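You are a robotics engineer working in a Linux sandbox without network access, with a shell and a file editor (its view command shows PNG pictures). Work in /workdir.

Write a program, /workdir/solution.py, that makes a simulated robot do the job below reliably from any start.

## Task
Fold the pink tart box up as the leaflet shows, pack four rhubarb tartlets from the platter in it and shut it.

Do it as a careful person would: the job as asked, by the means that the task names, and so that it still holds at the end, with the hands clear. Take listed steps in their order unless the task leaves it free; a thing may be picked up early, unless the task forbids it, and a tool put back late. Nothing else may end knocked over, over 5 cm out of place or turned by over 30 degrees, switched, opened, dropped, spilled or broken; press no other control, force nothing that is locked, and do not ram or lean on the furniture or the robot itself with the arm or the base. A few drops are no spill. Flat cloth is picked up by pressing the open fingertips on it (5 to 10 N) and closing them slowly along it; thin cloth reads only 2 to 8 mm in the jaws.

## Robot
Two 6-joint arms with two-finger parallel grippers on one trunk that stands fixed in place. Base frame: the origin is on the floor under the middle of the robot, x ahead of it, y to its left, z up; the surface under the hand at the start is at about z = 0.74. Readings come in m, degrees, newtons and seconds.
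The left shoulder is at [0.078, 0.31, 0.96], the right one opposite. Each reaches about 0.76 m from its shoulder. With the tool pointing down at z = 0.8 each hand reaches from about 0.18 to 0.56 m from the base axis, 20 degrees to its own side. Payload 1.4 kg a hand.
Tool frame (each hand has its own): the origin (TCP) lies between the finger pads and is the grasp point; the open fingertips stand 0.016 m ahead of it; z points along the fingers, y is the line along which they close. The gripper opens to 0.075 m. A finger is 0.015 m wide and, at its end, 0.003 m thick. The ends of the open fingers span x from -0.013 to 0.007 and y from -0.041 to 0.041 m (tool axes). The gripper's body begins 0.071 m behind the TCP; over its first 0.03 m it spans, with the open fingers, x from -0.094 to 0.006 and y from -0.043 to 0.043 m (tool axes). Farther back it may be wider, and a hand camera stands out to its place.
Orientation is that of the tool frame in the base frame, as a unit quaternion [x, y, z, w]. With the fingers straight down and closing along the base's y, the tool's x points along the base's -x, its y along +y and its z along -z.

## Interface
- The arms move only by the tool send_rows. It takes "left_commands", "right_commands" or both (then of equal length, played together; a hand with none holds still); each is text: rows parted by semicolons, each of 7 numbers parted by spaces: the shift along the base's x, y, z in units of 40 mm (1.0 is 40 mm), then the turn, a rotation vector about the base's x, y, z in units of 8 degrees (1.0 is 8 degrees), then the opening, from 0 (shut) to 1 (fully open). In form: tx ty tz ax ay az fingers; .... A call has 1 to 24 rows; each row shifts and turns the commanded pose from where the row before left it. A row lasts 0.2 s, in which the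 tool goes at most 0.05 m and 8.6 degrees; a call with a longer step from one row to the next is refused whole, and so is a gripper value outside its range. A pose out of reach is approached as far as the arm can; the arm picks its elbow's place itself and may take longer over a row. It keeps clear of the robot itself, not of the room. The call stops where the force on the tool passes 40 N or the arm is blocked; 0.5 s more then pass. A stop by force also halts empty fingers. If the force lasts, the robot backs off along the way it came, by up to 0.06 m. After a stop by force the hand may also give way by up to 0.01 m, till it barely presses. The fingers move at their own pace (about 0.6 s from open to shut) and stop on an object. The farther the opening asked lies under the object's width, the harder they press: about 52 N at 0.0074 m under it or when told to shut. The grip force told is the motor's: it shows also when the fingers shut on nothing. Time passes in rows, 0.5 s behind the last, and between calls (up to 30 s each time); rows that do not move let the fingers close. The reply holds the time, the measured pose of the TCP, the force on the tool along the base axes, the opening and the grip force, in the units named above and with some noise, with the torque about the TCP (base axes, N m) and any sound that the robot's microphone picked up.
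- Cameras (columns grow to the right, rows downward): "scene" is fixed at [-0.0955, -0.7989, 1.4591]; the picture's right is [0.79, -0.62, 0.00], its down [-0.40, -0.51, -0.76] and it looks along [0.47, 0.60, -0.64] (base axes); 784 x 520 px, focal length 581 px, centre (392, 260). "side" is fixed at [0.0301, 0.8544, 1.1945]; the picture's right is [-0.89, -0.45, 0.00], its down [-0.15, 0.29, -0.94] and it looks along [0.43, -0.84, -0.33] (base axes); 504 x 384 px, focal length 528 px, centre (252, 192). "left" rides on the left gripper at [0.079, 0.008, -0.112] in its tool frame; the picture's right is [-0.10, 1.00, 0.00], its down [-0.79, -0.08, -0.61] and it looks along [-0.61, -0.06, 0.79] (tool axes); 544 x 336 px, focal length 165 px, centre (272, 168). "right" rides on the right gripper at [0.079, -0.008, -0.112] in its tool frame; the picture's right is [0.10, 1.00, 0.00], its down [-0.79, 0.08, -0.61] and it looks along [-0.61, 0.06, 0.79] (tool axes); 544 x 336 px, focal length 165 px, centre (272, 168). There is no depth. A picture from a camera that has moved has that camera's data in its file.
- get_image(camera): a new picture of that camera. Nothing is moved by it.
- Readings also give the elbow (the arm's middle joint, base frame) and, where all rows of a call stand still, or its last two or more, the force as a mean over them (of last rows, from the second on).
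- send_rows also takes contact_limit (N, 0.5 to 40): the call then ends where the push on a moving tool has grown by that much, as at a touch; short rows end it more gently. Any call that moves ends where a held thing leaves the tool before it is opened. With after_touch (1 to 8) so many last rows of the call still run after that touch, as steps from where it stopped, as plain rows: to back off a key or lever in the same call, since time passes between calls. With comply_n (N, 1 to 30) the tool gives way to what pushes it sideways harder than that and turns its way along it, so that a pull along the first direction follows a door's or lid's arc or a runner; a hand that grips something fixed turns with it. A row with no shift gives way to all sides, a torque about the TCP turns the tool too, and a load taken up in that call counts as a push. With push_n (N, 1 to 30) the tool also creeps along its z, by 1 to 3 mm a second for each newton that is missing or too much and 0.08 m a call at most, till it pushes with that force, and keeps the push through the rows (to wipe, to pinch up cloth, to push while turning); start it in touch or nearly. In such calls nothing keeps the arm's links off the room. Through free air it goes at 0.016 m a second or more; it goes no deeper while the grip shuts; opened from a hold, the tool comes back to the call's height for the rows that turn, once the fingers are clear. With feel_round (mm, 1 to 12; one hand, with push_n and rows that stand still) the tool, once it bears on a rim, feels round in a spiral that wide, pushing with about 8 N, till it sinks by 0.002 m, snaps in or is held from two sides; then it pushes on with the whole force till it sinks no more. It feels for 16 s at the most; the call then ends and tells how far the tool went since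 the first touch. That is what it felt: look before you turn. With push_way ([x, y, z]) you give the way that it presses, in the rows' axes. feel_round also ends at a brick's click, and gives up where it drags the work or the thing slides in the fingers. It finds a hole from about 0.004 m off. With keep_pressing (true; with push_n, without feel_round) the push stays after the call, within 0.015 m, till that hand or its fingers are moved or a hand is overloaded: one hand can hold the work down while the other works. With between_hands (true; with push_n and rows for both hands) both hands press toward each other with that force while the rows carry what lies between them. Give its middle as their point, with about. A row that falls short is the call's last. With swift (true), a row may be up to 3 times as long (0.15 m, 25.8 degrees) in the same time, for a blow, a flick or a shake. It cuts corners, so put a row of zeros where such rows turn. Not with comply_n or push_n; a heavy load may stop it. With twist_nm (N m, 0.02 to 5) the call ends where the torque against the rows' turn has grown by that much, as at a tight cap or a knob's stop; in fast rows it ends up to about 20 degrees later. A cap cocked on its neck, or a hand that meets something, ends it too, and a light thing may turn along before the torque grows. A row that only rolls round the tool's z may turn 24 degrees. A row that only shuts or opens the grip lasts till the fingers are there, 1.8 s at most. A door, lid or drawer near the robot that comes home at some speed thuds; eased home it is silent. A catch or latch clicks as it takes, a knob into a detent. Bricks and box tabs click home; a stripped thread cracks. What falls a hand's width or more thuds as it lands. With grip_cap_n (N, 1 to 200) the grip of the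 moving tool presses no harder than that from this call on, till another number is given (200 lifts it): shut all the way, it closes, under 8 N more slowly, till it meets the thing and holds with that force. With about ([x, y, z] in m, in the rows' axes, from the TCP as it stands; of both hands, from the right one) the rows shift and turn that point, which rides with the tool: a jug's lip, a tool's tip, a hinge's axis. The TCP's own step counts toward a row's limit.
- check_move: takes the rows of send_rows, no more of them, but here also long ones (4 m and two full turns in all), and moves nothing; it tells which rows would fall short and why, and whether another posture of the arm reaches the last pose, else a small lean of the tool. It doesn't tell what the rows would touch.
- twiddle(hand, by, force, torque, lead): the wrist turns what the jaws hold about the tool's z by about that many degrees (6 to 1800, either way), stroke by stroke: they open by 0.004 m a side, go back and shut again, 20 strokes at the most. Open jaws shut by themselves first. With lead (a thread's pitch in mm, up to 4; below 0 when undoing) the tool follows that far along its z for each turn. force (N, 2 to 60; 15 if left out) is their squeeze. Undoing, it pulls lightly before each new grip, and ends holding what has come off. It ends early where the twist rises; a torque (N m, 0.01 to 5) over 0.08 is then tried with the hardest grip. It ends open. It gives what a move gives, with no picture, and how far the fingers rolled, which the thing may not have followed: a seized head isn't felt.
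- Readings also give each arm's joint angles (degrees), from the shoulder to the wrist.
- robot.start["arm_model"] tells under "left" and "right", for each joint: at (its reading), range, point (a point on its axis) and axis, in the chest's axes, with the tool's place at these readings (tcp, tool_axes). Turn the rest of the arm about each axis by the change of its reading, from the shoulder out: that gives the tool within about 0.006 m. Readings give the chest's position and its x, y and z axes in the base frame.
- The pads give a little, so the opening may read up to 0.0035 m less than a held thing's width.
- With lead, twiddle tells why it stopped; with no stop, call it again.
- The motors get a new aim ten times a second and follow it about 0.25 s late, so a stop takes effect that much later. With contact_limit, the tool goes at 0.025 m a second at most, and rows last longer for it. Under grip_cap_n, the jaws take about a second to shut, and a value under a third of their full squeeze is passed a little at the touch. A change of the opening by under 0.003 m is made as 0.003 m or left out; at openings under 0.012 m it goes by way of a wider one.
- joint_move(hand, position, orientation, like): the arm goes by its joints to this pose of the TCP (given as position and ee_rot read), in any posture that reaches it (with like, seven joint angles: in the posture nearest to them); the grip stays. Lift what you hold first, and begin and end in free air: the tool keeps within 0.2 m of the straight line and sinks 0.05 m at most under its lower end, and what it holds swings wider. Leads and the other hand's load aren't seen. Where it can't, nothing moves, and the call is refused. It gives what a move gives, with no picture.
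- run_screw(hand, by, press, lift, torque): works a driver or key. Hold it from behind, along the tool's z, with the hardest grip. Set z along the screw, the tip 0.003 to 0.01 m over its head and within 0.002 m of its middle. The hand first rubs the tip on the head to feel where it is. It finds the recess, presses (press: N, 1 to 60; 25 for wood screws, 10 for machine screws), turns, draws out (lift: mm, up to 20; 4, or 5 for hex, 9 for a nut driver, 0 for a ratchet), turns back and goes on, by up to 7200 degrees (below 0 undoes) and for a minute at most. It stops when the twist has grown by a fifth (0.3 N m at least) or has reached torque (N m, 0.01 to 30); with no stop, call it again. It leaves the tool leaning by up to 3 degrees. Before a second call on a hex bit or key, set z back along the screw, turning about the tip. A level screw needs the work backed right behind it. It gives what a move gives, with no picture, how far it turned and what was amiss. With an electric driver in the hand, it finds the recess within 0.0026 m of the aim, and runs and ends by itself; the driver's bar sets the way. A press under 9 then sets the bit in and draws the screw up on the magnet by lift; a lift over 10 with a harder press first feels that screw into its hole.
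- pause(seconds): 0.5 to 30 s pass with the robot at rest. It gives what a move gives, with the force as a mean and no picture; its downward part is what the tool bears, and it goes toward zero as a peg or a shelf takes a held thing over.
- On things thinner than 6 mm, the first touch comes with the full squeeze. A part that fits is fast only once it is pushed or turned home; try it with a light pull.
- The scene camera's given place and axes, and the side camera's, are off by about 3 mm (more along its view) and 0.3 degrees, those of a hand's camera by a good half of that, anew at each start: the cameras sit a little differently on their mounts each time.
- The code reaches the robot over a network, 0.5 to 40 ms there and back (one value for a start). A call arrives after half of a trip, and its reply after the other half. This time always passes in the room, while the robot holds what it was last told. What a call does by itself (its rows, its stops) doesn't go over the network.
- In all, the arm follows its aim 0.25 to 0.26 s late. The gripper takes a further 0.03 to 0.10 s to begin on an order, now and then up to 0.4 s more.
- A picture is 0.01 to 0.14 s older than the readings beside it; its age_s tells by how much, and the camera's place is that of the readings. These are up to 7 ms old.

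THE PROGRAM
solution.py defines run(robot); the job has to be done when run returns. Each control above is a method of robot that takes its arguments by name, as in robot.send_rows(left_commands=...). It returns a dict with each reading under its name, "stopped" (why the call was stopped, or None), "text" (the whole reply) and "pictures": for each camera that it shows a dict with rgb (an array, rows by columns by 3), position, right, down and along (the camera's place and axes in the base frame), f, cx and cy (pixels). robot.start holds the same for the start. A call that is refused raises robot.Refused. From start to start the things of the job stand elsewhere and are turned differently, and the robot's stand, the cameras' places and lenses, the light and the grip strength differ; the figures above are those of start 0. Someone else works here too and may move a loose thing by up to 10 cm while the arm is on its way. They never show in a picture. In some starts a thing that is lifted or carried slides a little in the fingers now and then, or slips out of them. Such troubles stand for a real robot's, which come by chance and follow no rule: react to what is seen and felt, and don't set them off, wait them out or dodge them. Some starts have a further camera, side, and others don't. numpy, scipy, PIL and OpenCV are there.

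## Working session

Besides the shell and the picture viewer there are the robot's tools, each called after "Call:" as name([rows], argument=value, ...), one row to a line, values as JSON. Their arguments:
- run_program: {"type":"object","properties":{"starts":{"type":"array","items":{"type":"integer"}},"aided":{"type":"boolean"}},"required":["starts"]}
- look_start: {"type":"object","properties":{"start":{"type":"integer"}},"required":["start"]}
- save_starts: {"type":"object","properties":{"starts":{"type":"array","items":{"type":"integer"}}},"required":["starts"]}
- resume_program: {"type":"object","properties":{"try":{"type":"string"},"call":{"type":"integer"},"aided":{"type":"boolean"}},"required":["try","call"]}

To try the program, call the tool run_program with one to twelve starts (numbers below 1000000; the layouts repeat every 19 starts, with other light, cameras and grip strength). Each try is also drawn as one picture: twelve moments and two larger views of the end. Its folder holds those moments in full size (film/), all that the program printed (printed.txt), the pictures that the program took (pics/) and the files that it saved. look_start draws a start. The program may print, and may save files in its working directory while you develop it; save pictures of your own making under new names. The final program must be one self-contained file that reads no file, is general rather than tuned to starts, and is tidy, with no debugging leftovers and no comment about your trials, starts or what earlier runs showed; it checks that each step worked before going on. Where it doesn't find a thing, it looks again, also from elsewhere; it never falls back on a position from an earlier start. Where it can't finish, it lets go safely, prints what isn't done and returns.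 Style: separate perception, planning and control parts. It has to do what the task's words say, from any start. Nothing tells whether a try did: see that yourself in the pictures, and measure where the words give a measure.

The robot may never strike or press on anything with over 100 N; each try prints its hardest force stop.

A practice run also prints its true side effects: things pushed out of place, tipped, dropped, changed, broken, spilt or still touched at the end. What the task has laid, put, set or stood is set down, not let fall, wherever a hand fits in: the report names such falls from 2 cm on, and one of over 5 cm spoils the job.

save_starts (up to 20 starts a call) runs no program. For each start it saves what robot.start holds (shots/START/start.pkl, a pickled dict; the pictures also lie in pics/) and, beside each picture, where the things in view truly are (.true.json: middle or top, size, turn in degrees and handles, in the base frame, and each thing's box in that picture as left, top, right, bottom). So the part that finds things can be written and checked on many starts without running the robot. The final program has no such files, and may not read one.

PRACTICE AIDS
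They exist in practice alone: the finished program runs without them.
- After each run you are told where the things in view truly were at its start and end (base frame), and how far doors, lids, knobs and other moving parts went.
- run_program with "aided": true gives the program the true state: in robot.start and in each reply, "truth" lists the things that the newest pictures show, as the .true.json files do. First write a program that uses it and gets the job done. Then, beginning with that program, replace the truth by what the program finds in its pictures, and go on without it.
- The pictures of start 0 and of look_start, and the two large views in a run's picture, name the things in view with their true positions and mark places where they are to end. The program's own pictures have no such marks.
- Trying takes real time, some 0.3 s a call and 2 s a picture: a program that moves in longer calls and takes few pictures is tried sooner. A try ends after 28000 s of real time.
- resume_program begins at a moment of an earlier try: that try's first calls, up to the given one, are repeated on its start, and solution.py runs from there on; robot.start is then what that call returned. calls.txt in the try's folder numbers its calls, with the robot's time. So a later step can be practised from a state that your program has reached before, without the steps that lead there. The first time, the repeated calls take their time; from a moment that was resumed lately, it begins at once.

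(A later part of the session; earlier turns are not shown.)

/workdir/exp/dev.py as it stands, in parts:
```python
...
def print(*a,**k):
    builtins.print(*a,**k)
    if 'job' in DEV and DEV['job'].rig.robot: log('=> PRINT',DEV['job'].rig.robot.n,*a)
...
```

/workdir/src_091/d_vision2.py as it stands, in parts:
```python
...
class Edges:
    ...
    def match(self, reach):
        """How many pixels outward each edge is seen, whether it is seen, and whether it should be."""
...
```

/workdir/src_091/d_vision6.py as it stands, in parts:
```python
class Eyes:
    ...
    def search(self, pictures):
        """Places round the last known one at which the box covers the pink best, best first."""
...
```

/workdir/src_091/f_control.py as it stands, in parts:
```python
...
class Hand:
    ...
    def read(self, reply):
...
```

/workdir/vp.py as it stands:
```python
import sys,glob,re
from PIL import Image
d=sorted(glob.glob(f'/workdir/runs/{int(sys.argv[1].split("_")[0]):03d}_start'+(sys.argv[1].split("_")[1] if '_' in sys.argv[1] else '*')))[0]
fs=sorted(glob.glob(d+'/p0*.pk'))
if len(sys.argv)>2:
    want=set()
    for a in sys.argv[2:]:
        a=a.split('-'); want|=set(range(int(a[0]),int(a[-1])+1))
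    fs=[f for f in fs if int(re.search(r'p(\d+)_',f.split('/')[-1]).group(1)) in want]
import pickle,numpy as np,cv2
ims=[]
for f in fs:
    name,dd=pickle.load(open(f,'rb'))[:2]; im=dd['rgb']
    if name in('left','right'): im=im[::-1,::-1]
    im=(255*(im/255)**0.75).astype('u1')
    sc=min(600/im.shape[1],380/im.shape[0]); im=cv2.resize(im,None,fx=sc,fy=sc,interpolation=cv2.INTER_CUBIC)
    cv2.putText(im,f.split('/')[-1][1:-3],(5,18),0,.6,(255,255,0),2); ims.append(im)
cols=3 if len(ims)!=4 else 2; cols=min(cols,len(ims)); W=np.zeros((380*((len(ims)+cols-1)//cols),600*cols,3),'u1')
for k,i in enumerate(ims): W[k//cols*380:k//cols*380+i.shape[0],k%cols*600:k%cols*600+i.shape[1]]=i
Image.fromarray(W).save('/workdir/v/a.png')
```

```bash
cd /workdir && cat src/e_plan.py
```

```text
# =====================================================================================
# Planning
# =====================================================================================

DOWN = np.diag([-1.0, 1.0, -1.0])
FINGER_BALLS = np.count_nonzero(FINGER_SIDE)


def joint_path(arm, start, end, speed=1.0):
    """A smooth line in joint space, one posture a row."""
    frames = arm.forward(np.linspace(start, end, 6))
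    steps = np.array([difference(a, b) for a, b in zip(frames, frames[1:])])
    rows = 5 * max(length(steps[:, :3]).max() / 0.04, length(steps[:, 3:]).max() / 0.13) / speed
    pace = np.cumsum([0.5] + [1.0] * int(rows) + [0.5, 0.2])
    return [start + (end - start) * t for t in pace / pace[-1]]


def line(start, end, step=0.01, degrees=6.0):
    """Tool poses on a straight line, without the first."""
    change = difference(start, end)
    count = 1 + int(max(length(change[:3]) / step, np.degrees(length(change[3:])) / degrees))
    return [moved(start, change * (i + 1) / count) for i in range(count)]


def tool_at(rotation, point, on_tool=(-0.0035, 0, TIP)):
    """The tool pose that puts a point of the tool on a point in space."""
    return pose(rotation, np.asarray(point) - rotation @ np.asarray(on_tool, float))


def backed(tool, distance):
    return shifted(tool, -distance * tool[:3, 2])


def upright_tool(closing):
    """Rotation of a tool that points down and closes along a level direction."""
    return np.array([np.cross(closing, -Z), closing, -Z]).T


def leaning(yaw, lean):
    """Rotation of a tool that points `lean` degrees off straight down, toward a heading."""
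    return turn_deg(Z, yaw) @ DOWN @ turn_deg(Y, -lean)


def fingertip(rotation, width=0.0, toward=Z):
    """In the tool frame, the lower corner of the end of the finger on one side."""
    return np.array([-0.0035 - 0.0055 * np.clip(10 * rotation[2, 0], -1, 1),
                     np.sign(rotation[:, 1] @ toward) * width / 2, TIP])


class Stroke:
    """One way to do a step: the poses (box frame) that a hand has to reach."""
    kind, steadied = "grip", None

    def __init__(self, side, cost=0.0, touches=(), **details):
        self.side, self.cost, self.touches = side, cost, list(touches)
        self.__dict__.update(details)

    def through(self, tools, width=FULL_OPEN, push=0.0):
        """Set the poses, with the opening and the downward push at each."""
        self.tools = np.array(tools)
        self.width, self.push = (np.broadcast_to(value, len(self.tools)) for value in (width, push))
        return self

    def is_like(self, other):
        return self.side == other.side and np.allclose(self.tools[-1], other.tools[-1], atol=0.1)


class Step:
    """The strokes that can do a step, and those with which the other hand can steady the box."""

    def __init__(self, angles, strokes, holders=None):
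        self.strokes = clear_of_card(strokes, angles)
        self.holders = holders and clear_of_card(holders, angles)


def clear_of_card(strokes, angles, least=0.0):
    """The strokes in which the gripper meets no standing panel but those it is meant to."""
    frames = panel_frames(angles)
    standing = [n for n in NAMES if apply(frames[n], PANELS[n].outline)[:, 2].max() > 0.01]

    def clear(stroke):
        names = [n for n in standing if n not in stroke.touches]
        centres = gripper_centres(stroke.tools, stroke.width)
        return np.min(box_distance(centres, frames, names) - GRIPPER[:, 3]) > least

    return [stroke for stroke in strokes if clear(stroke)]


def gap(balls, others):
    """Least distance between two sets of balls; the first may be a stack of sets."""
    (centres, radii), (other_centres, other_radii) = balls, others
    squares = ((centres ** 2).sum(-1)[..., None] + (other_centres ** 2).sum(-1)
               - 2 * centres @ other_centres.T)
    return (np.sqrt(np.abs(squares)) - radii[:, None] - other_radii).min((-1, -2))


def merged(centres, radii):
    return centres.reshape(-1, 3), np.resize(radii, centres.size // 3)


class Planner:
    """Chooses strokes, places for the box and free paths. Room below 0 is too little."""
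    PLACES = np.array(list(itertools.product(
        np.arange(0.28, 0.47, 0.02), np.arange(-0.36, -0.03, 0.02), np.radians(np.arange(-42, 31, 6)))))
    BORNE = np.array([(x, y, 0) for x in (-0.06, 0.06) for y in (0.08, -0.2)])
    SPARE = 0.35

    def __init__(self, tracker, table):
        self.tracker, self.table = tracker, table
        self.random = np.random.default_rng(0)
        self.failed = []

    def bodies(self, side, q, width):
        """An arm as balls: where it truly is, and where the robot's own keep-out takes it to be."""
        tracker = self.tracker
        return (tracker.arm(side).balls(q, width),
                tracker.arms[side].balls(q - tracker[side, "zero"], width))

    def room(self, side, q, width, beside=None, aim=False, picking=False):
        """Spare distance of an arm from the robot, the table and what stands on it."""
        true, read = self.bodies(side, q, width)
        centres, radii = read[0][..., 3:, :], read[1][3:]
        plate = length(np.maximum(np.abs(centres - PLATE_CENTRE) - PLATE_HALF, 0)) - 0.02
        rooms = [(np.minimum(plate, length(centres[..., :2]) - 0.06) - radii).min(-1)]
        gripper, foot = centres[..., -len(GRIPPER):, :], self.tracker.arms[side].points[0]
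        for part in (foot, *np.moveaxis(read[0][..., :3, None, :], -3, 0)):
            rooms.append((length(gripper - part) - GRIPPER[:, 3]).min(-1) - 0.055)
        if beside is not None:
            rooms.append(gap(read, beside[1]) - 0.008)
        if not aim:
            centres, radii = true
            rooms.append((self.table.distance(centres) - 0.01 - radii)[..., :-FINGER_BALLS if picking else None].min(-1))
            rooms.append((centres[..., 2] - radii)[..., :-FINGER_BALLS].min(-1) - TABLE - CARD)
            if beside is not None:
                rooms.append(gap(true, beside[0]) - 0.004)
        return np.min(rooms, 0)

    def aims(self, stroke, q):
        """The aims that give a stroke's push in its postures."""
        return q + self.tracker.arm(stroke.side).strain(q, -np.outer(stroke.push, Z))

    def rate(self, stroke, boxes, beside=None):
        """How comfortable (up to 1) a stroke is with the box at each of some poses."""
        q, margin = self.tracker.arm(stroke.side).solve(boxes[:, None] @ stroke.tools)
        score = np.minimum((margin.min(1) - 2) / 8, 1)
        score[np.abs(np.diff(q, axis=1)).max((1, 2), initial=0) > 2] = -9
        fit = score > 0
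        if fit.any():
            q = q[fit]
            room = self.room(stroke.side, q, stroke.width, beside, picking=stroke.kind == "pick")
            if stroke.push.any():
                borne = self.table.support(apply(boxes[fit, None] @ stroke.tools, TIPS)) - 0.02
                room = np.min([room, np.where(stroke.push > 0, borne, room),
                               self.room(stroke.side, self.aims(stroke, q), stroke.width, beside, True)], 0)
            score[fit] = np.minimum(score[fit], room.min(1) / 0.015)
        return score

    def obstacle(self, side, q, aims, width):
        """An arm in some postures as one obstacle for the other."""
        return (merged(*self.bodies(side, q, width)[0]),
                merged(*self.bodies(side, np.array([q, aims]), width)[1]))

    def standing(self, hand):
        return self.obstacle(hand.side, hand.q, hand.q + hand.aim - hand.motors, hand.width)

    def sweep(self, stroke, box):
        q = self.tracker.arm(stroke.side).solve(box @ stroke.tools)[0]
        part = slice(stroke.steadied)
        return self.obstacle(stroke.side, q[part], self.aims(stroke, q)[part], stroke.width[part])

    def ranked(self, strokes, box, beside=None, spare=0.0):
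        """The possible strokes, best first; those that have failed count as worse."""
        rates = {stroke: self.rate(stroke, box[None], beside)[0] for stroke in strokes}
        return sorted((stroke for stroke in strokes if rates[stroke] > spare),
                      key=lambda s: s.cost - rates[s] + 0.3 * sum(map(s.is_like, self.failed)))

    def choose(self, step, box, spare=0.0):
        """The best stroke of a step and its holder, or None."""
        strokes = self.ranked(step.strokes, box, spare=spare)
        if step.holders is None:
            return (strokes[0], None) if strokes else None
        holders = self.ranked(step.holders, box, spare=spare)
        for stroke in strokes[:10]:
            others = [holder for holder in holders if holder.side != stroke.side]
            for holder in self.ranked(others, box, self.sweep(stroke, box), spare):
                return stroke, holder
        return None

    def overhang(self, boxes):
        return -self.table.support(apply(boxes, self.BORNE)).min(-1)

    def teeters(self):
        """Whether the box has crept so near the table's edge that it should be slid back by a wall."""
        return self.overhang(self.tracker.box) > 0.03 and has_handle(self.tracker.angles)

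    def free_places(self):
        """The places (x, y, yaw) to which the box can slide, and what is bad about each."""
        now, frames = self.tracker["place"], panel_frames(self.tracker.angles)
        rim = np.vstack([apply(frames[name], RIMS[name][0][::6]) for name in NAMES])
        places = np.vstack([now, self.PLACES])
        ways = np.array([[placed(*p) for p in np.linspace(now, place, 6)] for place in places])
        clear = self.table.distance(apply(ways, rim)).min(-1)
        overhang = self.overhang(ways[:, -1])
        free = (clear.min(1) >= min(clear[0, 0], 0.015) - 0.003) & (clear[:, -1] > 0.015) & (overhang < 0.02)
        free[0] = True
        cost = length((places - now) * (1, 1, 0.2)) + 25 * np.maximum(overhang, 0)
        cost[1:] += 0.3
        return places[free], cost[free]

    def best_place(self, steps):
        """A pose of the box that suits the first step and, if it can, those that follow."""
        places, cost = self.free_places()
        boxes = np.array([placed(*place) for place in places])
        gains, parts = [], []
        for k, step in enumerate(steps):
            groups = [step.strokes, step.holders or []]
            rates = [np.reshape([self.rate(s, boxes) for s in group], (-1, len(boxes))) for group in groups]
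            gain = np.zeros(len(boxes))
            for stroke, rate in zip(step.strokes, rates[0]):
                others = [holder.side != stroke.side for holder in groups[1]]
                if step.holders is not None:
                    rate = np.minimum(rate, rates[1][others].max(0, initial=0))
                gain = np.maximum(gain, (rate > self.SPARE) * (2 + rate - stroke.cost))
            gains.append((gain + 20 * (gain > 0) * (k == 0)) * 0.8 ** k)
            parts.append([list(zip(group, rate)) for group, rate in zip(groups, rates)])
        gains, checked = np.array(gains), set()
        while True:
            score = (gains * np.cumprod(gains > 0, 0)).sum(0) - cost
            best = score.argmax()
            if gains[0, best] == 0:
                raise Stuck("there is no place on the table where the hands can do it")
            if best in checked:
                return boxes[best]
            checked.add(best)
            for k, step in enumerate(steps):
                if step.holders is not None and gains[:k + 1, best].all():
                    part = copy.copy(step)
                    part.strokes, part.holders = (
                        [s for s, rate in group if rate[best] > self.SPARE] for group in parts[k])
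                    if not self.choose(part, boxes[best], self.SPARE):
                        gains[k] *= np.minimum(1, 0.9 + 2 * length((places - places[best]) * (1, 0.5, 0.15)))
                        gains[k, best] = 0

    def picks(self, spot, others):
        """The strokes that take up a tartlet; close by the robot the hand has to lean toward it."""
        for leans in (LEANS, [-12], [-24]):
            step = tart_step(self.tracker.angles, spot, others, FULL_OPEN, itertools.product(SIDES, leans))
            strokes = self.ranked(step.strokes, self.tracker.box, spare=0.1)
            if strokes:
                return strokes
        raise Stuck("no hand reaches the tartlet")

    def transfer(self, picks, step):
        """The best pair of strokes that takes a tartlet up and sets it down in the box, or None."""
        box = self.tracker.box
        for place in self.ranked(step.strokes, box, spare=0.1):
            same = [pick for pick in picks if pick.grasp == place.grasp]
            for pick in sorted(same, key=lambda pick: abs(pick.yaw - place.yaw))[:6]:
                way = Stroke(pick.side, kind="pick").through(line(pick.tools[0], place.tools[0], 0.05, 15))
                if self.rate(way, box[None])[0] > 0:
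                    return pick, place
        return None

    def route(self, side, start, end, width, beside):
        """Postures to go by, on a way that keeps clear of everything."""
        arm, to_box, frames = self.tracker.arm(side), inverse(self.tracker.box), panel_frames(self.tracker.angles)

        def room(q):
            centres, radii = arm.balls(q, width)
            card = (box_distance(apply(to_box, centres), frames) - radii).min(-1)
            low = (centres[..., 2] - radii).min(-1) - TABLE
            return np.min([self.room(side, q, width, beside) + 0.015, card, low], 0)

        def lack(q):
            """The most by which a path is short of its due room, which grows away from both ends."""
            tips, rooms = apply(arm.forward(q), TIPS), room(q)
            due = np.minimum(*(rooms[k] - 0.003 + 0.2 * length(tips - tips[k]) for k in (0, -1)))
            return (np.minimum(due, 0.025) - rooms).max(0), rooms

        least, best = lack(np.linspace(start, end, 40))[0], [end]
        for spread in (0.15, 0.3, 0.5, 0.8):
            if least <= 0:
                break
            offsets = spread * (self.random.normal(size=(60, 1, 6)) * 0.6 + (0, -0.6, -0.3, 0.5, 0, 0))
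            offsets = offsets + 0.25 * spread * self.random.normal(size=(60, 2, 6))
            vias = np.clip(np.linspace(start, end, 7)[[1, 5]] + offsets, arm.low + 0.1, arm.high - 0.1)
            legs = [(start, vias[:, 0]), (vias[:, 0], vias[:, 1]), (vias[:, 1], end)]
            q = np.concatenate([np.linspace(a, b, n) for (a, b), n in zip(legs, (10, 20, 10))])
            lacks, rooms = lack(q)
            lacks = np.maximum(lacks, 0) + (np.abs(arm.solve(arm.forward(q))[0] - q).max((0, 2)) > 0.05)
            k = (20 * np.minimum(rooms, 0.04).mean(0) - 0.3 * length(offsets[:, 0]) - 1000 * lacks).argmax()
            if lacks[k] < least:
                least, best = lacks[k], [*vias[k], end]
        if least > 0.015:
            raise Stuck("there is no free way for the arm")
        return best
```

```bash
cd /workdir && grep -nE '^==|=>|!|   T' runs/091_start34/trace.txt | cut -c1-200 | sed -n 30,80p
```

```text
149:== 165 move_box 386,-89,4
158:=> 175 move_box b0,-4,0 in=57
159:== 175 move_box 384,-85,5
167:=> 184 move_box b-1,-4,0
168:== 184 move_box 383,-83,5
176:=> 193 move_box b0,-4,1
177:== 193 hold near r0.4 380,-79,11
182:=> PRINT 197 folding the far front ear: a finger has landed on the card
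188:== 208 hold near r0.4 392,-63,10
194:== 214 fold_ear far front ear l0.0 392,-63,10
200:   ! 222 left hand out of reach, approa row 7 (row 7: the arm would meet the other arm; short by 0.004 m and 4.0 degrees)
202:   ! 223 left hand out of reach, approa row 1 (row 1: the arm would meet the other arm; short by 0.02 m and 4.0 degrees)
205:=> 226 fold_ear far front ear l0.0 b0,-3,0 FF=106 N=84
207:== 227 move_box 390,-65,10
216:=> 237 move_box b1,-3,0 N=78 FF=92
217:== 237 hold inner l0.1 441,-97,0
223:== 242 fold_ear near front ear r0.5 443,-97,0
232:=> 253 fold_ear near front ear r0.5 b1,-4,0 NF=84
233:=> CK fold_ears 253 509
235:== 254 hold pin r0.0 438,-106,-1
242:== 259 lift_front inner l0.1 437,-106,-1
260:=> 283 lift_front inner l0.1 b1,-3,1 fr=50
263:== 285 move_box 437,-107,-1
272:=> 295 move_box b1,-3,0
273:== 295 hold straddle r0.4 385,-100,11
274:== 295 hold far l0.2 385,-100,11
288:== 308 roll_in front l0.1 392,-98,10
307:   ! 329 stopped row 15 (left hand): the force on the tool passed its limit at 40 N (the readings are from after the stop); the commanded pose is now the measured one
310:   ! 331 stopped row 6 (left hand): the force on the tool passed its limit at 45 N (the readings are from after the stop); the commanded pose is now the measured one
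314:=> 333 roll_in front l0.1 b-10,26,0 tilt7 in=101 fr=87 top=34 NF=89 FF=89 N=86 F=86
315:=> PRINT 333 locking the front wall: the tabs have not clicked
321:=> PRINT 341 looking again: the box is not seen clearly
325:=> PRINT 347 looking from above: the box is not seen clearly
328:=> PRINT 352 looking from above: the box is not seen clearly
332:=> PRINT 358 looking from above: the box is not seen clearly
336:=> PRINT 364 looking from above: the box is not seen clearly
337:=> PRINT 364 UNFINISHED locking the front wall
```

```bash
cd /workdir && sed -n 273,320p runs/091_start34/trace.txt | cut -c1-170; sed -n 136,178p runs/091_start34/trace.txt | cut -c1-130 | grep -E '==|=>|move_box'
```

```text
== 295 hold straddle r0.4 385,-100,11
== 295 hold far l0.2 385,-100,11
296 travel r -160,-276,222 d1,1,0 w32.0 F1,1,-1 g0 b1,-3,0 
297 travel l 84,45,90 d-1,-2,4 w32.3 F-6,3,0 g0 b1,-3,0 
298 LOOK le 68 e0,-2,0 top1+4 
299 seize l 96,24,38 d0,-2,8 w32.3 F-4,4,1 g0 b-1,-1,0 
300 seize l 95,23,37 d-1,-3,7 w1.9 F-2,2,0 g54 b8,-1,-1 F=90 
301 hold l 93,24,37 d6,-3,7 w1.9 F4,-3,4 g54 b8,-1,-1 F=91 
302 travel r 8,-86,105 d8,0,3 w74.9 F-2,0,1 g0 b7,-1,-1 
303 LOOK ri 82 e2,-3,0 top1+4 
304 square_up r -7,-84,58 d2,2,-1 w74.9 F0,0,1 g0 b2,-3,0 
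305 square_up r -9,-84,58 d0,0,0 w74.9 F0,-1,2 g0 b2,-3,0 
306 square_up r 2,-82,45 d2,3,3 w74.9 F-4,0,4 g0 b2,-4,0 NB=94 N=92 NF=88 
307 square_up r 1,-85,42 d-1,-2,-3 w74.6 F-1,1,14 g0 b2,-4,0 
308 let_go l 79,44,95 d-1,-5,0 w32.0 F4,-4,0 g0 b2,-4,0 
== 308 roll_in front l0.1 392,-98,10
309 travel l -34,156,101 d-4,-3,1 w74.9 F0,0,1 g0 b2,-4,0 
310 LOOK le 90 e1,-2,0 top1+4 
311 roll_in l -32,103,51 d-2,-3,2 w74.9 F-2,1,2 g0 b1,-2,0 
314 roll_in l -30,105,51 d0,0,0 w74.9 F0,0,1 g0 b1,-2,0 
315 swing l -32,70,66 d-2,0,0 w74.9 F-3,6,1 g0 b1,-2,0 fr=90 FB=94 bk=1 
316 roll_in l -30,73,64 d0,-8,9 w43.2 F-1,2,2 g0 b-6,-10,5 FB=99 N=83 
317 roll_in l -29,72,49 d1,-8,6 w37.4 F-1,3,0 g0 b-6,-10,5 top=5 in=76 NF=90 
318 roll_in l -28,71,44 d2,-8,8 w31.7 F-2,5,5 g2 b-6,-10,5 top=9 in=97 
319 roll_in l -27,68,36 d3,-10,13 w32.0 F-3,6,7 g2 b-6,-10,5 in=115 
320 roll_in l -27,70,32 d3,-12,27 w25.0 F-2,7,15 g10 b-6,-10,5 top=20 in=119 NB=92 N=85 
321 roll_in l -26,73,30 d4,-14,41 w15.7 F0,5,24 g24 b-6,-10,5 top=33 in=125 N=86 
322 roll_in l -26,76,28 d3,-10,39 w9.6 F-3,6,21 g39 b-6,-10,5 top=51 FF=90 
323 seat l -30,76,19 d7,-13,3 w16.3 F-4,4,6 g4 b-5,-10,5 in=122 top=46 
324 let_off r 2,-84,42 d1,1,1 w74.9 F-4,0,6 g0 b-5,-10,5 
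325 let_off r 2,-83,115 d1,1,-1 w74.9 F0,0,-1 g0 b-5,-9,4 FB=93 F=88 
326 seat l -31,79,21 d5,-9,6 w8.3 F-3,3,7 g53 b-11,-10,1 tilt3 top=57 bk=-2 
327 seat l -33,76,21 d-1,-3,1 w12.5 F0,1,4 g0 b-12,-12,0 in=120 top=54 bk=1 
328 seat l -32,76,23 d1,0,1 w12.5 F4,-2,4 g3 b-12,-13,0 
   ! 329 stopped row 15 (left hand): the force on the tool passed its limit at 40 N (the readings are from after the stop); the commanded pose is now the measured one
329 seat l -33,75,24 d0,0,0 w8.6 F3,-1,6 g34 b-11,-16,0 tilt6 in=122 top=57 bk=-2 FAIL
330 seat l -30,73,25 d2,-2,1 w12.8 F3,-4,6 g8 b-13,-17,-1 tilt2 in=120 top=53 bk=-0 
   ! 331 stopped row 6 (left hand): the force on the tool passed its limit at 45 N (the readings are from after the stop); the commanded pose is now the measured one
331 seat l -32,71,26 d0,0,0 w18.2 F4,-2,6 g2 b-16,-15,-3 tilt2 in=115 top=47 FAIL
332 roll_in l -32,72,26 d0,1,0 w32.3 F-3,1,4 g0 b-16,-13,-4 in=105 top=42 fr=88 
333 roll_in l -31,100,55 d-4,12,-18 w40.0 F4,-4,-1 g2 b-10,26,0 tilt7 in=101 top=34 bk=2 
=> 333 roll_in front l0.1 b-10,26,0 tilt7 in=101 fr=87 top=34 NF=89 FF=89 N=86 F=86
=> PRINT 333 locking the front wall: the tabs have not clicked
334 withdraw l -37,111,45 d-6,11,-10 w39.7 F-1,0,1 g2 b-15,37,0 tilt7 
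335 let_go l -18,109,106 d2,8,-17 w47.0 F-3,3,-1 g48 b2,37,1 tilt14 in=109 top=1 fr=74 NF=87 FF=87 N=84 F=84 
336 withdraw l -19,108,107 d0,0,0 w47.0 F-1,0,0 g48 b2,37,1 tilt14 
337 withdraw r 4,-84,116 d0,0,0 w74.9 F0,0,0 g0 b2,37,1 tilt14 
341 LOOK leriscsi 19,12,36,39,38,16 e-5,37,1 in109-55 top1+5 fr74-25 FF87+5 bk4-4 N84+9 F84+8 
=> 152 fold_ear near back ear r0.0 b0,-3,0 in=63 NB=92
== 152 fold_ear far back ear r0.0 385,-89,4
=> 164 fold_ear far back ear r0.0 b0,-4,0 FB=93
== 165 move_box 386,-89,4
171 move_box l -91,7,22 d3,-2,-1 w2.2 F3,-5,2 g54 b-2,0,1 
=> 175 move_box b0,-4,0 in=57
== 175 move_box 384,-85,5
180 move_box l -88,3,27 d1,-1,-1 w2.2 F2,-5,4 g54 b0,-2,0 
=> 184 move_box b-1,-4,0
== 184 move_box 383,-83,5
189 move_box l -90,-3,27 d0,2,0 w2.2 F-1,4,1 g54 b-2,0,7 
=> 193 move_box b0,-4,1
== 193 hold near r0.4 380,-79,11
```

```bash
cd /workdir && cat > t63.py <<'E'
import sys,re,glob
for f in sorted(sum((glob.glob(f'runs/{p}*/trace.txt') for p in sys.argv[1:]),[])):
    L=open(f).read().split('\n')
    for i,l in enumerate(L):
        if l.startswith('==') and 'roll_in' in l:
            sq=[x for x in L[i-4:i] if 'square_up' in x]
            F=re.search(r'F(\S+)',sq[-1])[1] if sq else ''
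            out=[];res=''
            for x in L[i+1:]:
                if x.startswith('=>'): break
                if 'click' in x: res+=' click'*x.count('click')
                m=re.match(r'\d+ (swing|roll_in) \w (\S+) d\S+ w(\S+) F(\S+) g\S+ b(\S*)',x)
                if m and (out or m[1]=='swing'): out.append(m)
            if len(out)>6:
                k=sum(m[1]=='swing' for m in out)
                print(f[5:16],l.split()[1],l.split()[4],'hold',F,'x',out[0][2].split(',')[0],'Fy',[m[4].split(',')[1] for m in out[:k+2]],'b',out[k-1][5],'>',out[k][5],'>',out[k+5][5],'w',out[min(k+6,len(out)-1)][3],res)
E
python3 t63.py 087 088 089 090 091
```

```text
087_start0/ 240 l0.2 hold 0,0,15 x 34 Fy ['6', '2', '5'] b 2,-5,0 > 4,-9,-2 > 4,-9,-2 w 8.5  click click
087_start14 229 l0.2 hold 1,1,15 x 35 Fy ['5', '2', '4'] b 0,-8,0 > 1,-9,-1 > 0,-10,-1 w 8.3  click click
087_start18 236 l0.2 hold 1,1,15 x 34 Fy ['5', '1', '3'] b -6,-3,0 > -3,-6,-2 > -3,-7,-2 w 8.6  click click
087_start3/ 248 l0.2 hold 2,0,15 x 34 Fy ['5', '2', '2'] b -2,-8,-1 > 0,-9,-1 > 0,-10,-2 w 8.5  click click
087_start5/ 285 l0.2 hold -1,0,15 x 50 Fy ['5', '2', '3'] b 4,2,0 > 6,-1,-1 > 7,-1,-1 w 8.4  click click
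087_start7/ 264 l0.1 hold 2,0,16 x 30 Fy ['6', '2', '4'] b -2,-6,0 > 3,-13,-4 > 3,-14,-4 w 9.4  click click
090_start20 263 l0.1 hold 2,1,15 x 30 Fy ['5', '2', '2'] b -3,-2,0 > -1,-5,-2 > -1,-6,-2 w 8.3  click click
090_start21 274 l0.1 hold 1,0,14 x 29 Fy ['6', '2', '5'] b 0,-7,0 > 3,-10,-2 > 2,-11,-2 w 9.0  click click
090_start23 406 l0.2 hold -2,0,14 x 35 Fy ['5', '1', '2'] b -6,-8,-1 > -4,-9,-2 > -4,-9,-2 w 8.4  click click
090_start24 280 l0.2 hold 0,0,15 x 33 Fy ['7', '2', '2'] b 4,-5,0 > 7,-8,-1 > 7,-8,-1 w 8.5  click click
090_start25 249 l0.2 hold 0,1,14 x 35 Fy ['6', '2', '4'] b -2,-6,-1 > 0,-8,-2 > 0,-8,-2 w 9.2  click click
090_start27 283 l0.1 hold 2,1,17 x 30 Fy ['5', '1', '2'] b -2,-5,0 > 0,-6,-1 > 0,-7,-1 w 8.7  click click
090_start28 259 l0.1 hold 1,1,15 x 30 Fy ['6', '7', '5', '-1', '2'] b 5,-5,-1 > 4,-6,-1 > 4,-3,-1 w 39.2 
090_start28 303 l0.1 hold 2,0,15 x 29 Fy ['4', '1', '5'] b 3,-6,0 > 4,-8,-2 > 5,-8,-2 w 8.4  click click
090_start31 292 l0.1 hold 2,0,16 x 43 Fy ['5', '1', '4'] b 2,-5,-1 > 6,-10,-4 > 6,-10,-4 w 8.9  click click
090_start36 283 l0.2 hold -1,0,16 x 36 Fy ['7', '2', '3'] b -2,-5,0 > -1,-6,0 > -1,-6,0 w 8.9  click click
091_start30 260 l0.2 hold 0,2,14 x 34 Fy ['5', '1', '4'] b 7,-5,1 > 10,-7,-1 > 9,-8,-1 w 9.1  click click
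091_start33 255 l0.2 hold 2,1,13 x 32 Fy ['5', '2', '3'] b 1,-1,1 > 2,-3,0 > 2,-3,0 w 8.4  click click
091_start34 308 l0.1 hold -1,1,14 x -32 Fy ['6', '2', '3'] b 1,-2,0 > -6,-10,5 > -6,-10,5 w 9.6 
091_start37 258 l0.1 hold 0,2,15 x 31 Fy ['5', '0', '5'] b -9,-3,-1 > -7,-5,-1 > -7,-5,-1 w 9.2  click click
091_start38 243 l0.2 hold 2,1,16 x 34 Fy ['6', '2', '6'] b 3,-7,1 > 3,-7,0 > 3,-7,0 w 8.5  click click
091_start41 248 l0.1 hold 6,0,20 x 29 Fy ['6', '2', '5'] b -6,-3,1 > -2,-9,-3 > -1,-11,-4 w 12.0 
091_start41 301 l0.2 hold 7,0,19 x 33 Fy ['4', '1', '7'] b -9,-3,1 > -5,-8,-3 > -1,-17,-7 w 11.7 
091_start41 352 l0.2 hold 7,0,20 x 34 Fy ['6', '2', '9'] b -4,-2,0 > 0,-7,-3 > 1,-11,-5 w 5.5 
091_start41 414 l0.1 hold 6,1,20 x 30 Fy ['6', '1', '8'] b -8,-1,0 > -4,-5,-3 > -1,-12,-6 w 0.0 
091_start41 468 l0.2 hold 4,0,20 x 35 Fy ['4', '1', '3'] b -7,-1,0 > -6,-2,0 > -10,-13,-4 w 9.4  click click
091_start45 300 l0.1 hold 0,1,14 x 31 Fy ['5', '1', '4'] b 2,-8,0 > 6,-14,-3 > 7,-15,-3 w 9.8  click click
091_start48 309 l0.1 hold 1,1,16 x 31 Fy ['6', '3', '6'] b 2,-8,-1 > 2,-9,-1 > 3,-9,-1 w 8.4  click click
091_start50 304 l0.2 hold -1,-1,14 x 34 Fy ['5', '1', '6'] b -2,-9,-1 > -2,-9,-1 > -1,-10,-1 w 8.8  click click
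091_start55 277 l0.2 hold 2,-1,16 x 35 Fy ['5', '2', '5'] b 1,-4,0 > 3,-8,-1 > 3,-8,-1 w 8.5  click click
```

```bash
cd /workdir && grep -nE '^==|=>|!|   T' runs/091_start35/trace.txt | cut -c1-150 | sed -n 1,75p
```

```text
1:   T 1 rhub 386,233,760 tilt 0
2:   T 1 rhub 370,319,760 tilt 0
3:   T 1 rhub 294,215,760 tilt 0
4:   T 1 rhub 278,302,760 tilt 0
5:   T 1 plat 332,267,744 tilt 0
14:=> CK survey 22 42
15:== 22 raise_panel far r0.1 361,-40,11
21:   ! 27 stopped row 3 (right hand): the arm was blocked (hand on something outside); the commanded pose is now the measured one
23:=> 27 raise_panel far r0.1 b1,-8,1
24:=> PRINT 27 folding the far panel: the push was stopped
33:== 42 raise_panel far l0.1 359,-42,11
45:=> 53 raise_panel far l0.1 b-18,0,2 F=8
46:=> PRINT 53 folding the far panel: the jaws are empty
52:== 64 raise_panel far l0.1 334,-47,12
67:=> 83 raise_panel far l0.1 b2,-5,0 F=32
68:== 83 crease far r0.0 310,-61,17
80:=> 97 crease far r0.0 b2,-7,0 F=77
81:== 97 move_box 300,-67,17
89:=> 107 move_box b4,-4,1
90:== 107 raise_panel near r0.1 368,-80,-6
105:=> 122 raise_panel near r0.1 b3,-3,0 N=32
106:== 122 crease near r0.3 390,-85,-9
117:=> 135 crease near r0.3 b4,-4,0 N=77
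118:== 135 raise_panel inner l0.3 376,-93,-9
134:=> 151 raise_panel inner l0.3 b4,-5,0 in=16 top=11
135:== 151 crease inner l0.1 378,-124,-11
146:=> 164 crease inner l0.1 b4,-2,0 in=45 top=18
147:=> CK fold_sides 164 291
148:== 164 hold inner l0.0 371,-121,-10
154:== 169 fold_ear near back ear r0.0 366,-120,-10
163:=> 181 fold_ear near back ear r0.0 b6,-3,1 in=51 NB=92
164:== 181 fold_ear far back ear r0.0 369,-122,-11
173:=> 193 fold_ear far back ear r0.0 b6,-5,0 FB=92
175:== 194 move_box 369,-121,-10
184:=> 204 move_box b3,-3,0 in=45
185:== 204 hold near r0.4 436,-44,12
191:== 210 fold_ear far front ear l0.0 433,-43,12
194:=> 215 fold_ear far front ear l0.0 b3,-3,0 N=66
195:=> PRINT 215 folding the far front ear: the box has been moved
202:== 227 move_box 456,-27,11
210:=> 236 move_box b3,-3,0 N=76
211:== 236 hold near r0.4 415,-39,6
218:== 242 fold_ear far front ear l0.0 418,-35,7
223:   ! 247 stopped row 12 (left hand): the held thing left the tool; the commanded pose is now the measured one
225:=> 250 fold_ear far front ear l0.0 b-6,-7,0 F=70
226:=> PRINT 250 folding the far front ear: the jaws are empty
237:== 267 move_box 409,-42,7
246:=> 277 move_box b2,-4,1 F=65
247:== 277 hold near r0.4 443,-43,11
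254:== 283 fold_ear far front ear l0.0 444,-42,12
257:=> 288 fold_ear far front ear l0.0 b3,-1,1 N=59
258:=> PRINT 288 folding the far front ear: the box has been moved
265:== 300 move_box 469,-27,9
273:=> 309 move_box b2,-3,0 N=77
274:== 309 hold near r0.2 411,-42,6
281:== 315 fold_ear far front ear l0.7 409,-43,6
286:   ! 320 stopped row 8 (left hand): the held thing left the tool; the commanded pose is now the measured one
288:=> 323 fold_ear far front ear l0.7 b-3,-8,1 N=73 F=70
289:=> PRINT 323 folding the far front ear: the jaws are empty
300:== 340 move_box 404,-48,6
309:=> 350 move_box b3,-3,0 N=77
310:== 350 hold near r0.4 442,-43,12
315:   ! 355 stopped row 2 (right hand): the held thing left the tool; the commanded pose is now the measured one
317:=> PRINT 356 folding the far front ear: the jaws are empty
326:== 370 hold near r0.2 481,-18,11
333:== 376 fold_ear far front ear l0.9 481,-17,11
338:   ! 381 stopped row 11 (left hand): the held thing left the tool; the commanded pose is now the measured one
340:=> 384 fold_ear far front ear l0.9 b-1,-2,1 N=65
341:=> PRINT 384 folding the far front ear: the jaws are empty
343:   ! 386 left hand out of reach, approa row 3 (row 3: the arm would meet the other arm; short by 0.018 m and 2.0 degrees)
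353:== 400 hold near r0.2 483,-17,12
360:== 406 fold_ear far front ear l0.9 482,-15,12
365:   ! 411 stopped row 13 (left hand): the held thing left the tool; the commanded pose is now the measured one
366:   ! 413 left hand out of reach, approa row 6 (row 6: the arm would meet the other arm; short by 0.008 m and 6.0 degrees)
368:=> 414 fold_ear far front ear l0.9 b-3,1,2 N=68 F=67
```

```bash
cd /workdir && sed -n '118,146p;175,195p;211,225p' runs/091_start35/trace.txt | cut -c1-130; python3 vp.py 91_35 206 215 244
```

```text
== 135 raise_panel inner l0.3 376,-93,-9
136 travel r -46,-321,218 d0,0,-4 w32.0 F-1,0,-2 g0 b4,-4,0 
137 travel l 28,170,74 d-2,2,1 w74.9 F0,1,1 g0 b4,-4,0 
138 LOOK le 84 e3,-4,-1  
139 press l 30,167,11 d0,0,1 w74.9 F0,0,1 g0 b3,-3,-1 
139 press l 30,167,11 d0,0,0 w74.9 F0,0,1 g0 b3,-3,-1 
140 press l 30,168,5 d0,0,6 w74.9 F-2,0,5 g0 b3,-3,-1 
141 press l 22,165,-2 d-8,-3,-6 w74.9 F2,-1,19 g0 b3,-3,-1 
142 raise_pan l 21,165,-2 d-9,-2,-7 w55.7 F2,2,20 g13 b3,1,0 
143 raise_pan l 30,152,15 d-1,-2,-8 w53.4 F-1,8,25 g0 b3,1,0 in=16 top=36 
144 raise_pan l 31,161,27 d1,0,0 w65.0 F1,-4,4 g0 b2,1,-1 top=12 in=1 
145 clasp l 30,173,3 d-4,3,-1 w74.9 F-1,2,10 g0 b2,-1,-3 
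146 clasp l 37,152,51 d3,-8,8 w1.9 F-1,1,1 g59 b11,-2,-2 in=48 top=34 fr=2 
147 raise_pan l 35,176,23 d2,-4,3 w21.1 F1,-1,3 g0 b7,-25,-2 in=14 top=8 fr=-1 
148 raise_pan l 29,169,70 d-1,1,-3 w74.9 F-1,0,-2 g0 b7,-25,-2 in=16 top=11 
151 LOOK lescsi 84 e3,-6,0 in16+8 top11-10 
=> 151 raise_panel inner l0.3 b4,-5,0 in=16 top=11
== 151 crease inner l0.1 378,-124,-11
152 travel l -14,168,77 d1,0,0 w74.9 F-2,2,0 g0 b4,-5,0 
153 LOOK le 88 e6,-5,-1 in16+9 top11-10 
154 clasp l -19,170,3 d-4,2,0 w74.9 F1,1,5 g0 b7,-4,-1 
155 clasp l -20,146,27 d-5,2,-6 w2.9 F-3,3,1 g9 b5,-2,-1 tilt4 in=48 top=34 fr=2 lid=2 
156 check_gri l -20,145,28 d-4,1,-6 w2.6 F-1,3,0 g17 b6,-3,-1 tilt4 
157 bend l -18,122,13 d-3,-7,-13 w2.6 F-1,4,2 g17 b8,-24,-1 in=77 top=36 lid=-0 
158 check_gri l -18,122,14 d-3,-6,-13 w2.6 F-2,4,1 g21 b9,-24,0 
160 bend l -23,154,18 d-8,6,-12 w2.6 F2,-3,-1 g20 b3,4,0 tilt2 in=57 top=23 
161 let_go l -19,150,98 d2,-2,0 w32.6 F0,-1,-1 g0 b11,-7,0 in=45 top=18 
164 LOOK lescsi 88 e3,-3,0 in45+10 top18-11 
=> 164 crease inner l0.1 b4,-2,0 in=45 top=18
== 194 move_box 369,-121,-10
195 travel l -179,501,225 d3,1,4 w32.0 F3,1,0 g0 b6,-5,0 
196 travel r -92,0,88 d0,0,1 w32.0 F2,2,-1 g0 b6,-5,0 
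197 LOOK ri 86 e3,-5,0 fr-0+4 top17-9 in45+12 
198 seize r -90,-1,26 d0,-1,0 w32.0 F-1,0,1 g0 b4,-4,0 
199 seize r -87,-1,26 d2,-1,-1 w1.9 F0,-1,5 g59 b6,-3,0 N=83 
200 move_box r -32,57,25 d-6,-3,-1 w1.9 F-2,-3,4 g59 b55,87,22 
201 let_go r -91,2,93 d-2,2,-2 w32.0 F0,0,-1 g0 b5,-5,0 N=77 
204 LOOK riscsi 88 e4,-2,0 top17-10 in45+8 
=> 204 move_box b3,-3,0 in=45
== 204 hold near r0.4 436,-44,12
206 travel r -100,37,79 d-3,1,-3 w32.0 F0,0,1 g0 b3,-3,0 
207 LOOK ri 84 e7,-3,0 top17-10 in45+9 
208 seize r -84,74,47 d10,-1,12 w32.0 F-2,-4,10 g0 b20,7,0 N=80 
209 seize r -83,76,45 d12,1,10 w1.9 F-1,-4,7 g59 b29,8,-1 N=65 
210 hold r -82,76,45 d9,1,10 w1.9 F-4,-3,11 g59 b29,8,-1 
== 210 fold_ear far front ear l0.0 433,-43,12
211 travel l 93,133,81 d0,0,1 w40.0 F-5,2,0 g0 b29,8,-1 
215 LOOK le 11,88 e4,-2,0 in45+8 top17-10 
=> 215 fold_ear far front ear l0.0 b3,-3,0 N=66
=> PRINT 215 folding the far front ear: the box has been moved
== 236 hold near r0.4 415,-39,6
237 travel l -83,456,225 d1,2,4 w32.0 F2,2,1 g0 b3,-3,0 
238 travel r -111,35,75 d-2,-2,-3 w31.7 F1,0,2 g0 b3,-3,0 
239 LOOK ri 69 e1,-6,-1 top17-10 in45+6 
240 seize r -95,72,32 d-2,-3,-3 w31.7 F0,-2,2 g0 b0,-6,-1 
241 seize r -96,73,32 d-2,-2,-2 w1.9 F0,-2,1 g59 b4,-4,0 N=74 
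242 hold r -96,72,31 d0,-3,-3 w1.9 F3,1,0 g59 b3,-5,0 
== 242 fold_ear far front ear l0.0 418,-35,7
243 travel l 91,133,81 d-2,0,1 w40.0 F-2,2,0 g0 b3,-5,0 
244 LOOK le 88 e3,-4,0 in45+8 top17-10 
245 fold_ear l 91,133,30 d-3,0,0 w40.0 F-2,2,2 g0 b3,-4,0 
246 fold_ear l 90,132,31 d1,-1,1 w1.9 F5,-2,1 g59 b2,-5,0 F=86 
   ! 247 stopped row 12 (left hand): the held thing left the tool; the commanded pose is now the measured one
249 fold_ear l 71,45,31 d-2,-1,0 w0.0 F-4,2,1 g45 b-6,-7,0 F=70 
=> 250 fold_ear far front ear l0.0 b-6,-7,0 F=70
```

View /workdir/v/a.png

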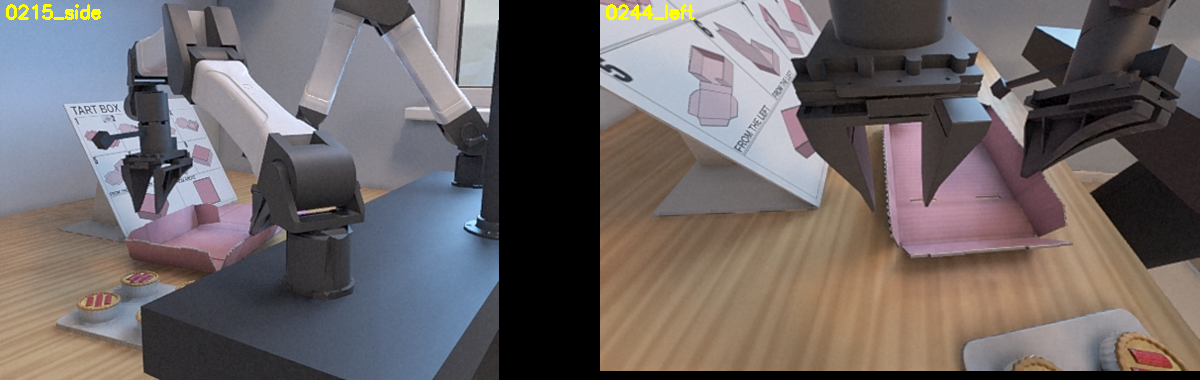

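```bash
cd /workdir && sed -n 1,101p src/c_box.py; cat > t64.py <<'E'
import sys,re,glob
for f in sorted(sum((glob.glob(f'runs/{p}*/trace.txt') for p in sys.argv[1:]),[])):
    st={}; out=[]; mx={}
    for l in open(f):
        for k,v in re.findall(r'(\w+)=(-?\d+)',l):
            st[k]=int(v); mx[k]=max(mx.get(k,0),int(v))
        if l.startswith('==') and 'front ear' in l: pre=(st.get('in'),st.get('top'),st.get('fr'))
        if l.startswith('=>') and 'fold_ear' in l and 'front ear' in l:
            k='FF' if 'far' in l else 'NF'
            out.append(f"{k}{l.split()[6]} {pre} {mx.get(k)}>{st.get(k)}")
    print(f[5:16],' | '.join(out[:4]))
E
python3 t64.py 090 091
```

```text
# The die-cut of the box. Box frame: origin in the middle of the floor panel, y toward the
# rolled front wall, z up. The "near" side is at -x, the "far" side at +x.
CARD = 0.003
WALL = 0.0505
SIDE_X, EAR_Y, END_Y = 0.0865, 0.0882, 0.0916
TOP_Y, INNER_Y, TAB_Y = 0.1418, 0.1487, 0.1965
WING_X, WING_EDGE, FLAP_Y, FLAP_EDGE = 0.0825, 0.1228, 0.3145, 0.3555


class Panel:
    """A stiff convex piece of the blank; a positive angle folds it up and inward."""

    def __init__(self, parent, pivot, outward, outline):
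        self.parent = parent
        self.pivot = np.array([*pivot, 0.0])
        self.outward = np.array([*outward, 0.0])
        self.axis = np.cross(self.outward, Z)
        outline = np.array(outline, float)
        if cv2.contourArea(outline.astype(np.float32), oriented=True) < 0:
            outline = outline[::-1]
        self.outline = np.c_[outline, np.zeros(len(outline))]
        self.edges = np.roll(self.outline, -1, 0) - self.outline
        self.normals = np.cross(unit(self.edges), Z)
        self.offsets = (self.normals * self.outline).sum(1)
        self.depth = ((self.outline - self.pivot) @ self.outward).max()

    def outside_by(self, points):
        return (points @ self.normals.T - self.offsets).max(-1)


def die_cut():
    def both(half):
        return half + [(-x, y) for x, y in reversed(half)]

    rim = SIDE_X + WALL
    panels = {
        "floor": Panel(None, (0, 0), (1, 0), both([(SIDE_X, -END_Y), (SIDE_X, END_Y)])),
        "front": Panel("floor", (0, END_Y), (0, 1), both([(SIDE_X, END_Y), (SIDE_X, TOP_Y)])),
        "top": Panel("front", (0, TOP_Y), (0, 1), both([(0.0833, TOP_Y), (0.0833, INNER_Y)])),
        "inner": Panel("top", (0, INNER_Y), (0, 1), both([(0.0833, INNER_Y), (0.0818, TAB_Y)])),
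        "back": Panel("floor", (0, -END_Y), (0, -1), both([(SIDE_X, -END_Y), (SIDE_X, -TOP_Y)])),
        "lid": Panel("back", (0, -TOP_Y), (0, -1), both([(WING_X, -TOP_Y), (WING_X, -FLAP_Y)])),
        "flap": Panel("lid", (0, -FLAP_Y), (0, -1), both([(0.0765, -FLAP_Y), (0.066, -FLAP_EDGE)])),
    }
    for name, s in (("near", -1), ("far", 1)):
        def mirrored(points):
            return [(s * x, y) for x, y in points]

        panels[name] = Panel("floor", (s * SIDE_X, 0), (s, 0), mirrored(
            [(SIDE_X, -EAR_Y), (rim, -EAR_Y), (rim, EAR_Y), (SIDE_X, EAR_Y)]))
        for end, e, tip in (("front", 1, 0.1472), ("back", -1, 0.1447)):
            panels[f"{name} {end} ear"] = Panel(name, (s * 0.112, e * EAR_Y), (0, e), mirrored(
                [(0.0888, e * EAR_Y), (0.135, e * EAR_Y), (0.135, e * (tip - 0.02)),
                 (0.1255, e * tip), (0.0888, e * tip)]))
        panels[f"{name} wing"] = Panel("lid", (s * WING_X, -0.228), (s, 0), mirrored(
            [(WING_X, -0.1465), (0.0963, -0.1548), (0.1089, -0.1687), (WING_EDGE, -0.194),
             (WING_EDGE, -0.291), (WING_X, -0.307)]))
    return panels


PANELS = die_cut()
NAMES = list(PANELS)
# The inner wall with the narrow top strip, whose two creases bend like one.
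ROLL = Panel("front", (0, TOP_Y + 0.002), (0, 1), PANELS["inner"].outline[:, :2])
LOCKED = {"near": 89, "far": 89, "front": 90, "top": 86, "inner": 93, "near front ear": 90, "far front ear": 90}


def rest_angle(degrees):
    """Where a crease comes to rest after it has been held at an angle."""
    return 0.645 * (degrees - 12)


def lineage(name):
    """The creases between a panel and the floor."""
    return [] if name == "floor" else [name] + lineage(PANELS[name].parent)


def slope_of(name, angles):
    """How far a panel with a level hinge is turned up from the table."""
    return sum(angles[n] for n in lineage(name) if PANELS[n].axis @ PANELS[name].axis > 0.5)


def panel_frames(angles):
    """For each panel, the map from the flat blank to the box frame."""
    frames = {"floor": np.eye(4)}
    for name in NAMES[1:]:
        panel = PANELS[name]
        frames[name] = frames[panel.parent] @ about(panel.pivot, panel.axis, angles.get(name, 0))
    return frames


def box_distance(points, frames, names=NAMES):
    """Distance of points (box frame) from the card."""
    result = np.inf
    for name in names:
        local = apply(inverse(frames[name]), points)
        beside = np.maximum(PANELS[name].outside_by(local), 0)
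        result = np.minimum(result, np.hypot(beside, local[..., 2]))
    return result - CARD / 2


090_start20 FFr0.0 (62, 0, 0) 158>92 | NFr0.2 (64, 0, 0) 157>91
090_start21 FFr0.3 (61, 1, 0) 143>83 | NFl0.0 (61, 1, 0) 157>92
090_start23 FFr0.3 (58, 2, 0) 145>84 | NFr0.2 (61, 2, 0) 155>91
090_start24 FFr0.0 (62, 0, -1) 157>92 | NFl0.0 (62, 0, -1) 157>91
090_start25 FFr0.0 (63, 1, 1) 157>92 | NFr0.0 (66, 1, 1) 158>92
090_start27 FFr0.0 (56, 3, 1) 158>92 | NFr0.2 (58, 5, 1) 155>90
090_start28 FFr0.3 (59, 1, 1) 143>82 | NFr0.2 (59, 1, 1) 155>91
090_start29 
090_start31 FFr0.0 (61, 1, 0) 158>92 | NFr0.0 (64, 1, 0) 158>92
090_start36 FFr0.0 (70, 1, 0) 158>92 | NFl0.2 (64, 1, 0) 155>90
091_start30 FFr0.0 (61, 1, 1) 157>91 | NFr0.0 (62, 1, 1) 158>92
091_start32 FFl0.0 (61, 2, 0) 157>91 | NFl0.0 (61, 2, 0) 158>92
091_start33 FFr0.0 (59, 1, 0) 157>91 | NFr0.0 (61, 1, 0) 158>92
091_start34 FFl0.0 (57, 1, 0) 158>106 | NFr0.5 (59, 1, 0) 146>84
091_start35 FFl0.0 (45, 17, 0) None>None | FFl0.0 (45, 17, 0) None>None | FFl0.0 (45, 17, 0) None>None | FFl0.7 (45, 17, 0) None>None
091_start37 FFr0.0 (62, 0, 0) 158>92 | NFr0.0 (64, 0, 0) 156>91
091_start38 FFr0.0 (64, 1, 1) 157>92 | NFl0.2 (63, 1, 1) 155>91
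091_start41 FFr0.3 (50, 13, 1) 143>83 | NFr0.0 (48, 12, 1) 102>79
091_start45 FFr0.0 (60, 1, 0) 157>92 | NFr0.0 (63, 1, 0) 158>92
091_start48 FFr0.0 (57, 2, 0) 158>92 | NFr0.0 (60, 2, 0) 158>92
091_start50 FFr0.0 (60, 0, 1) 158>92 | NFr0.0 (63, 2, 1) 158>92
091_start55 FFr0.0 (61, 1, 0) 158>92 | NFr0.2 (63, 1, 0) 157>92
```

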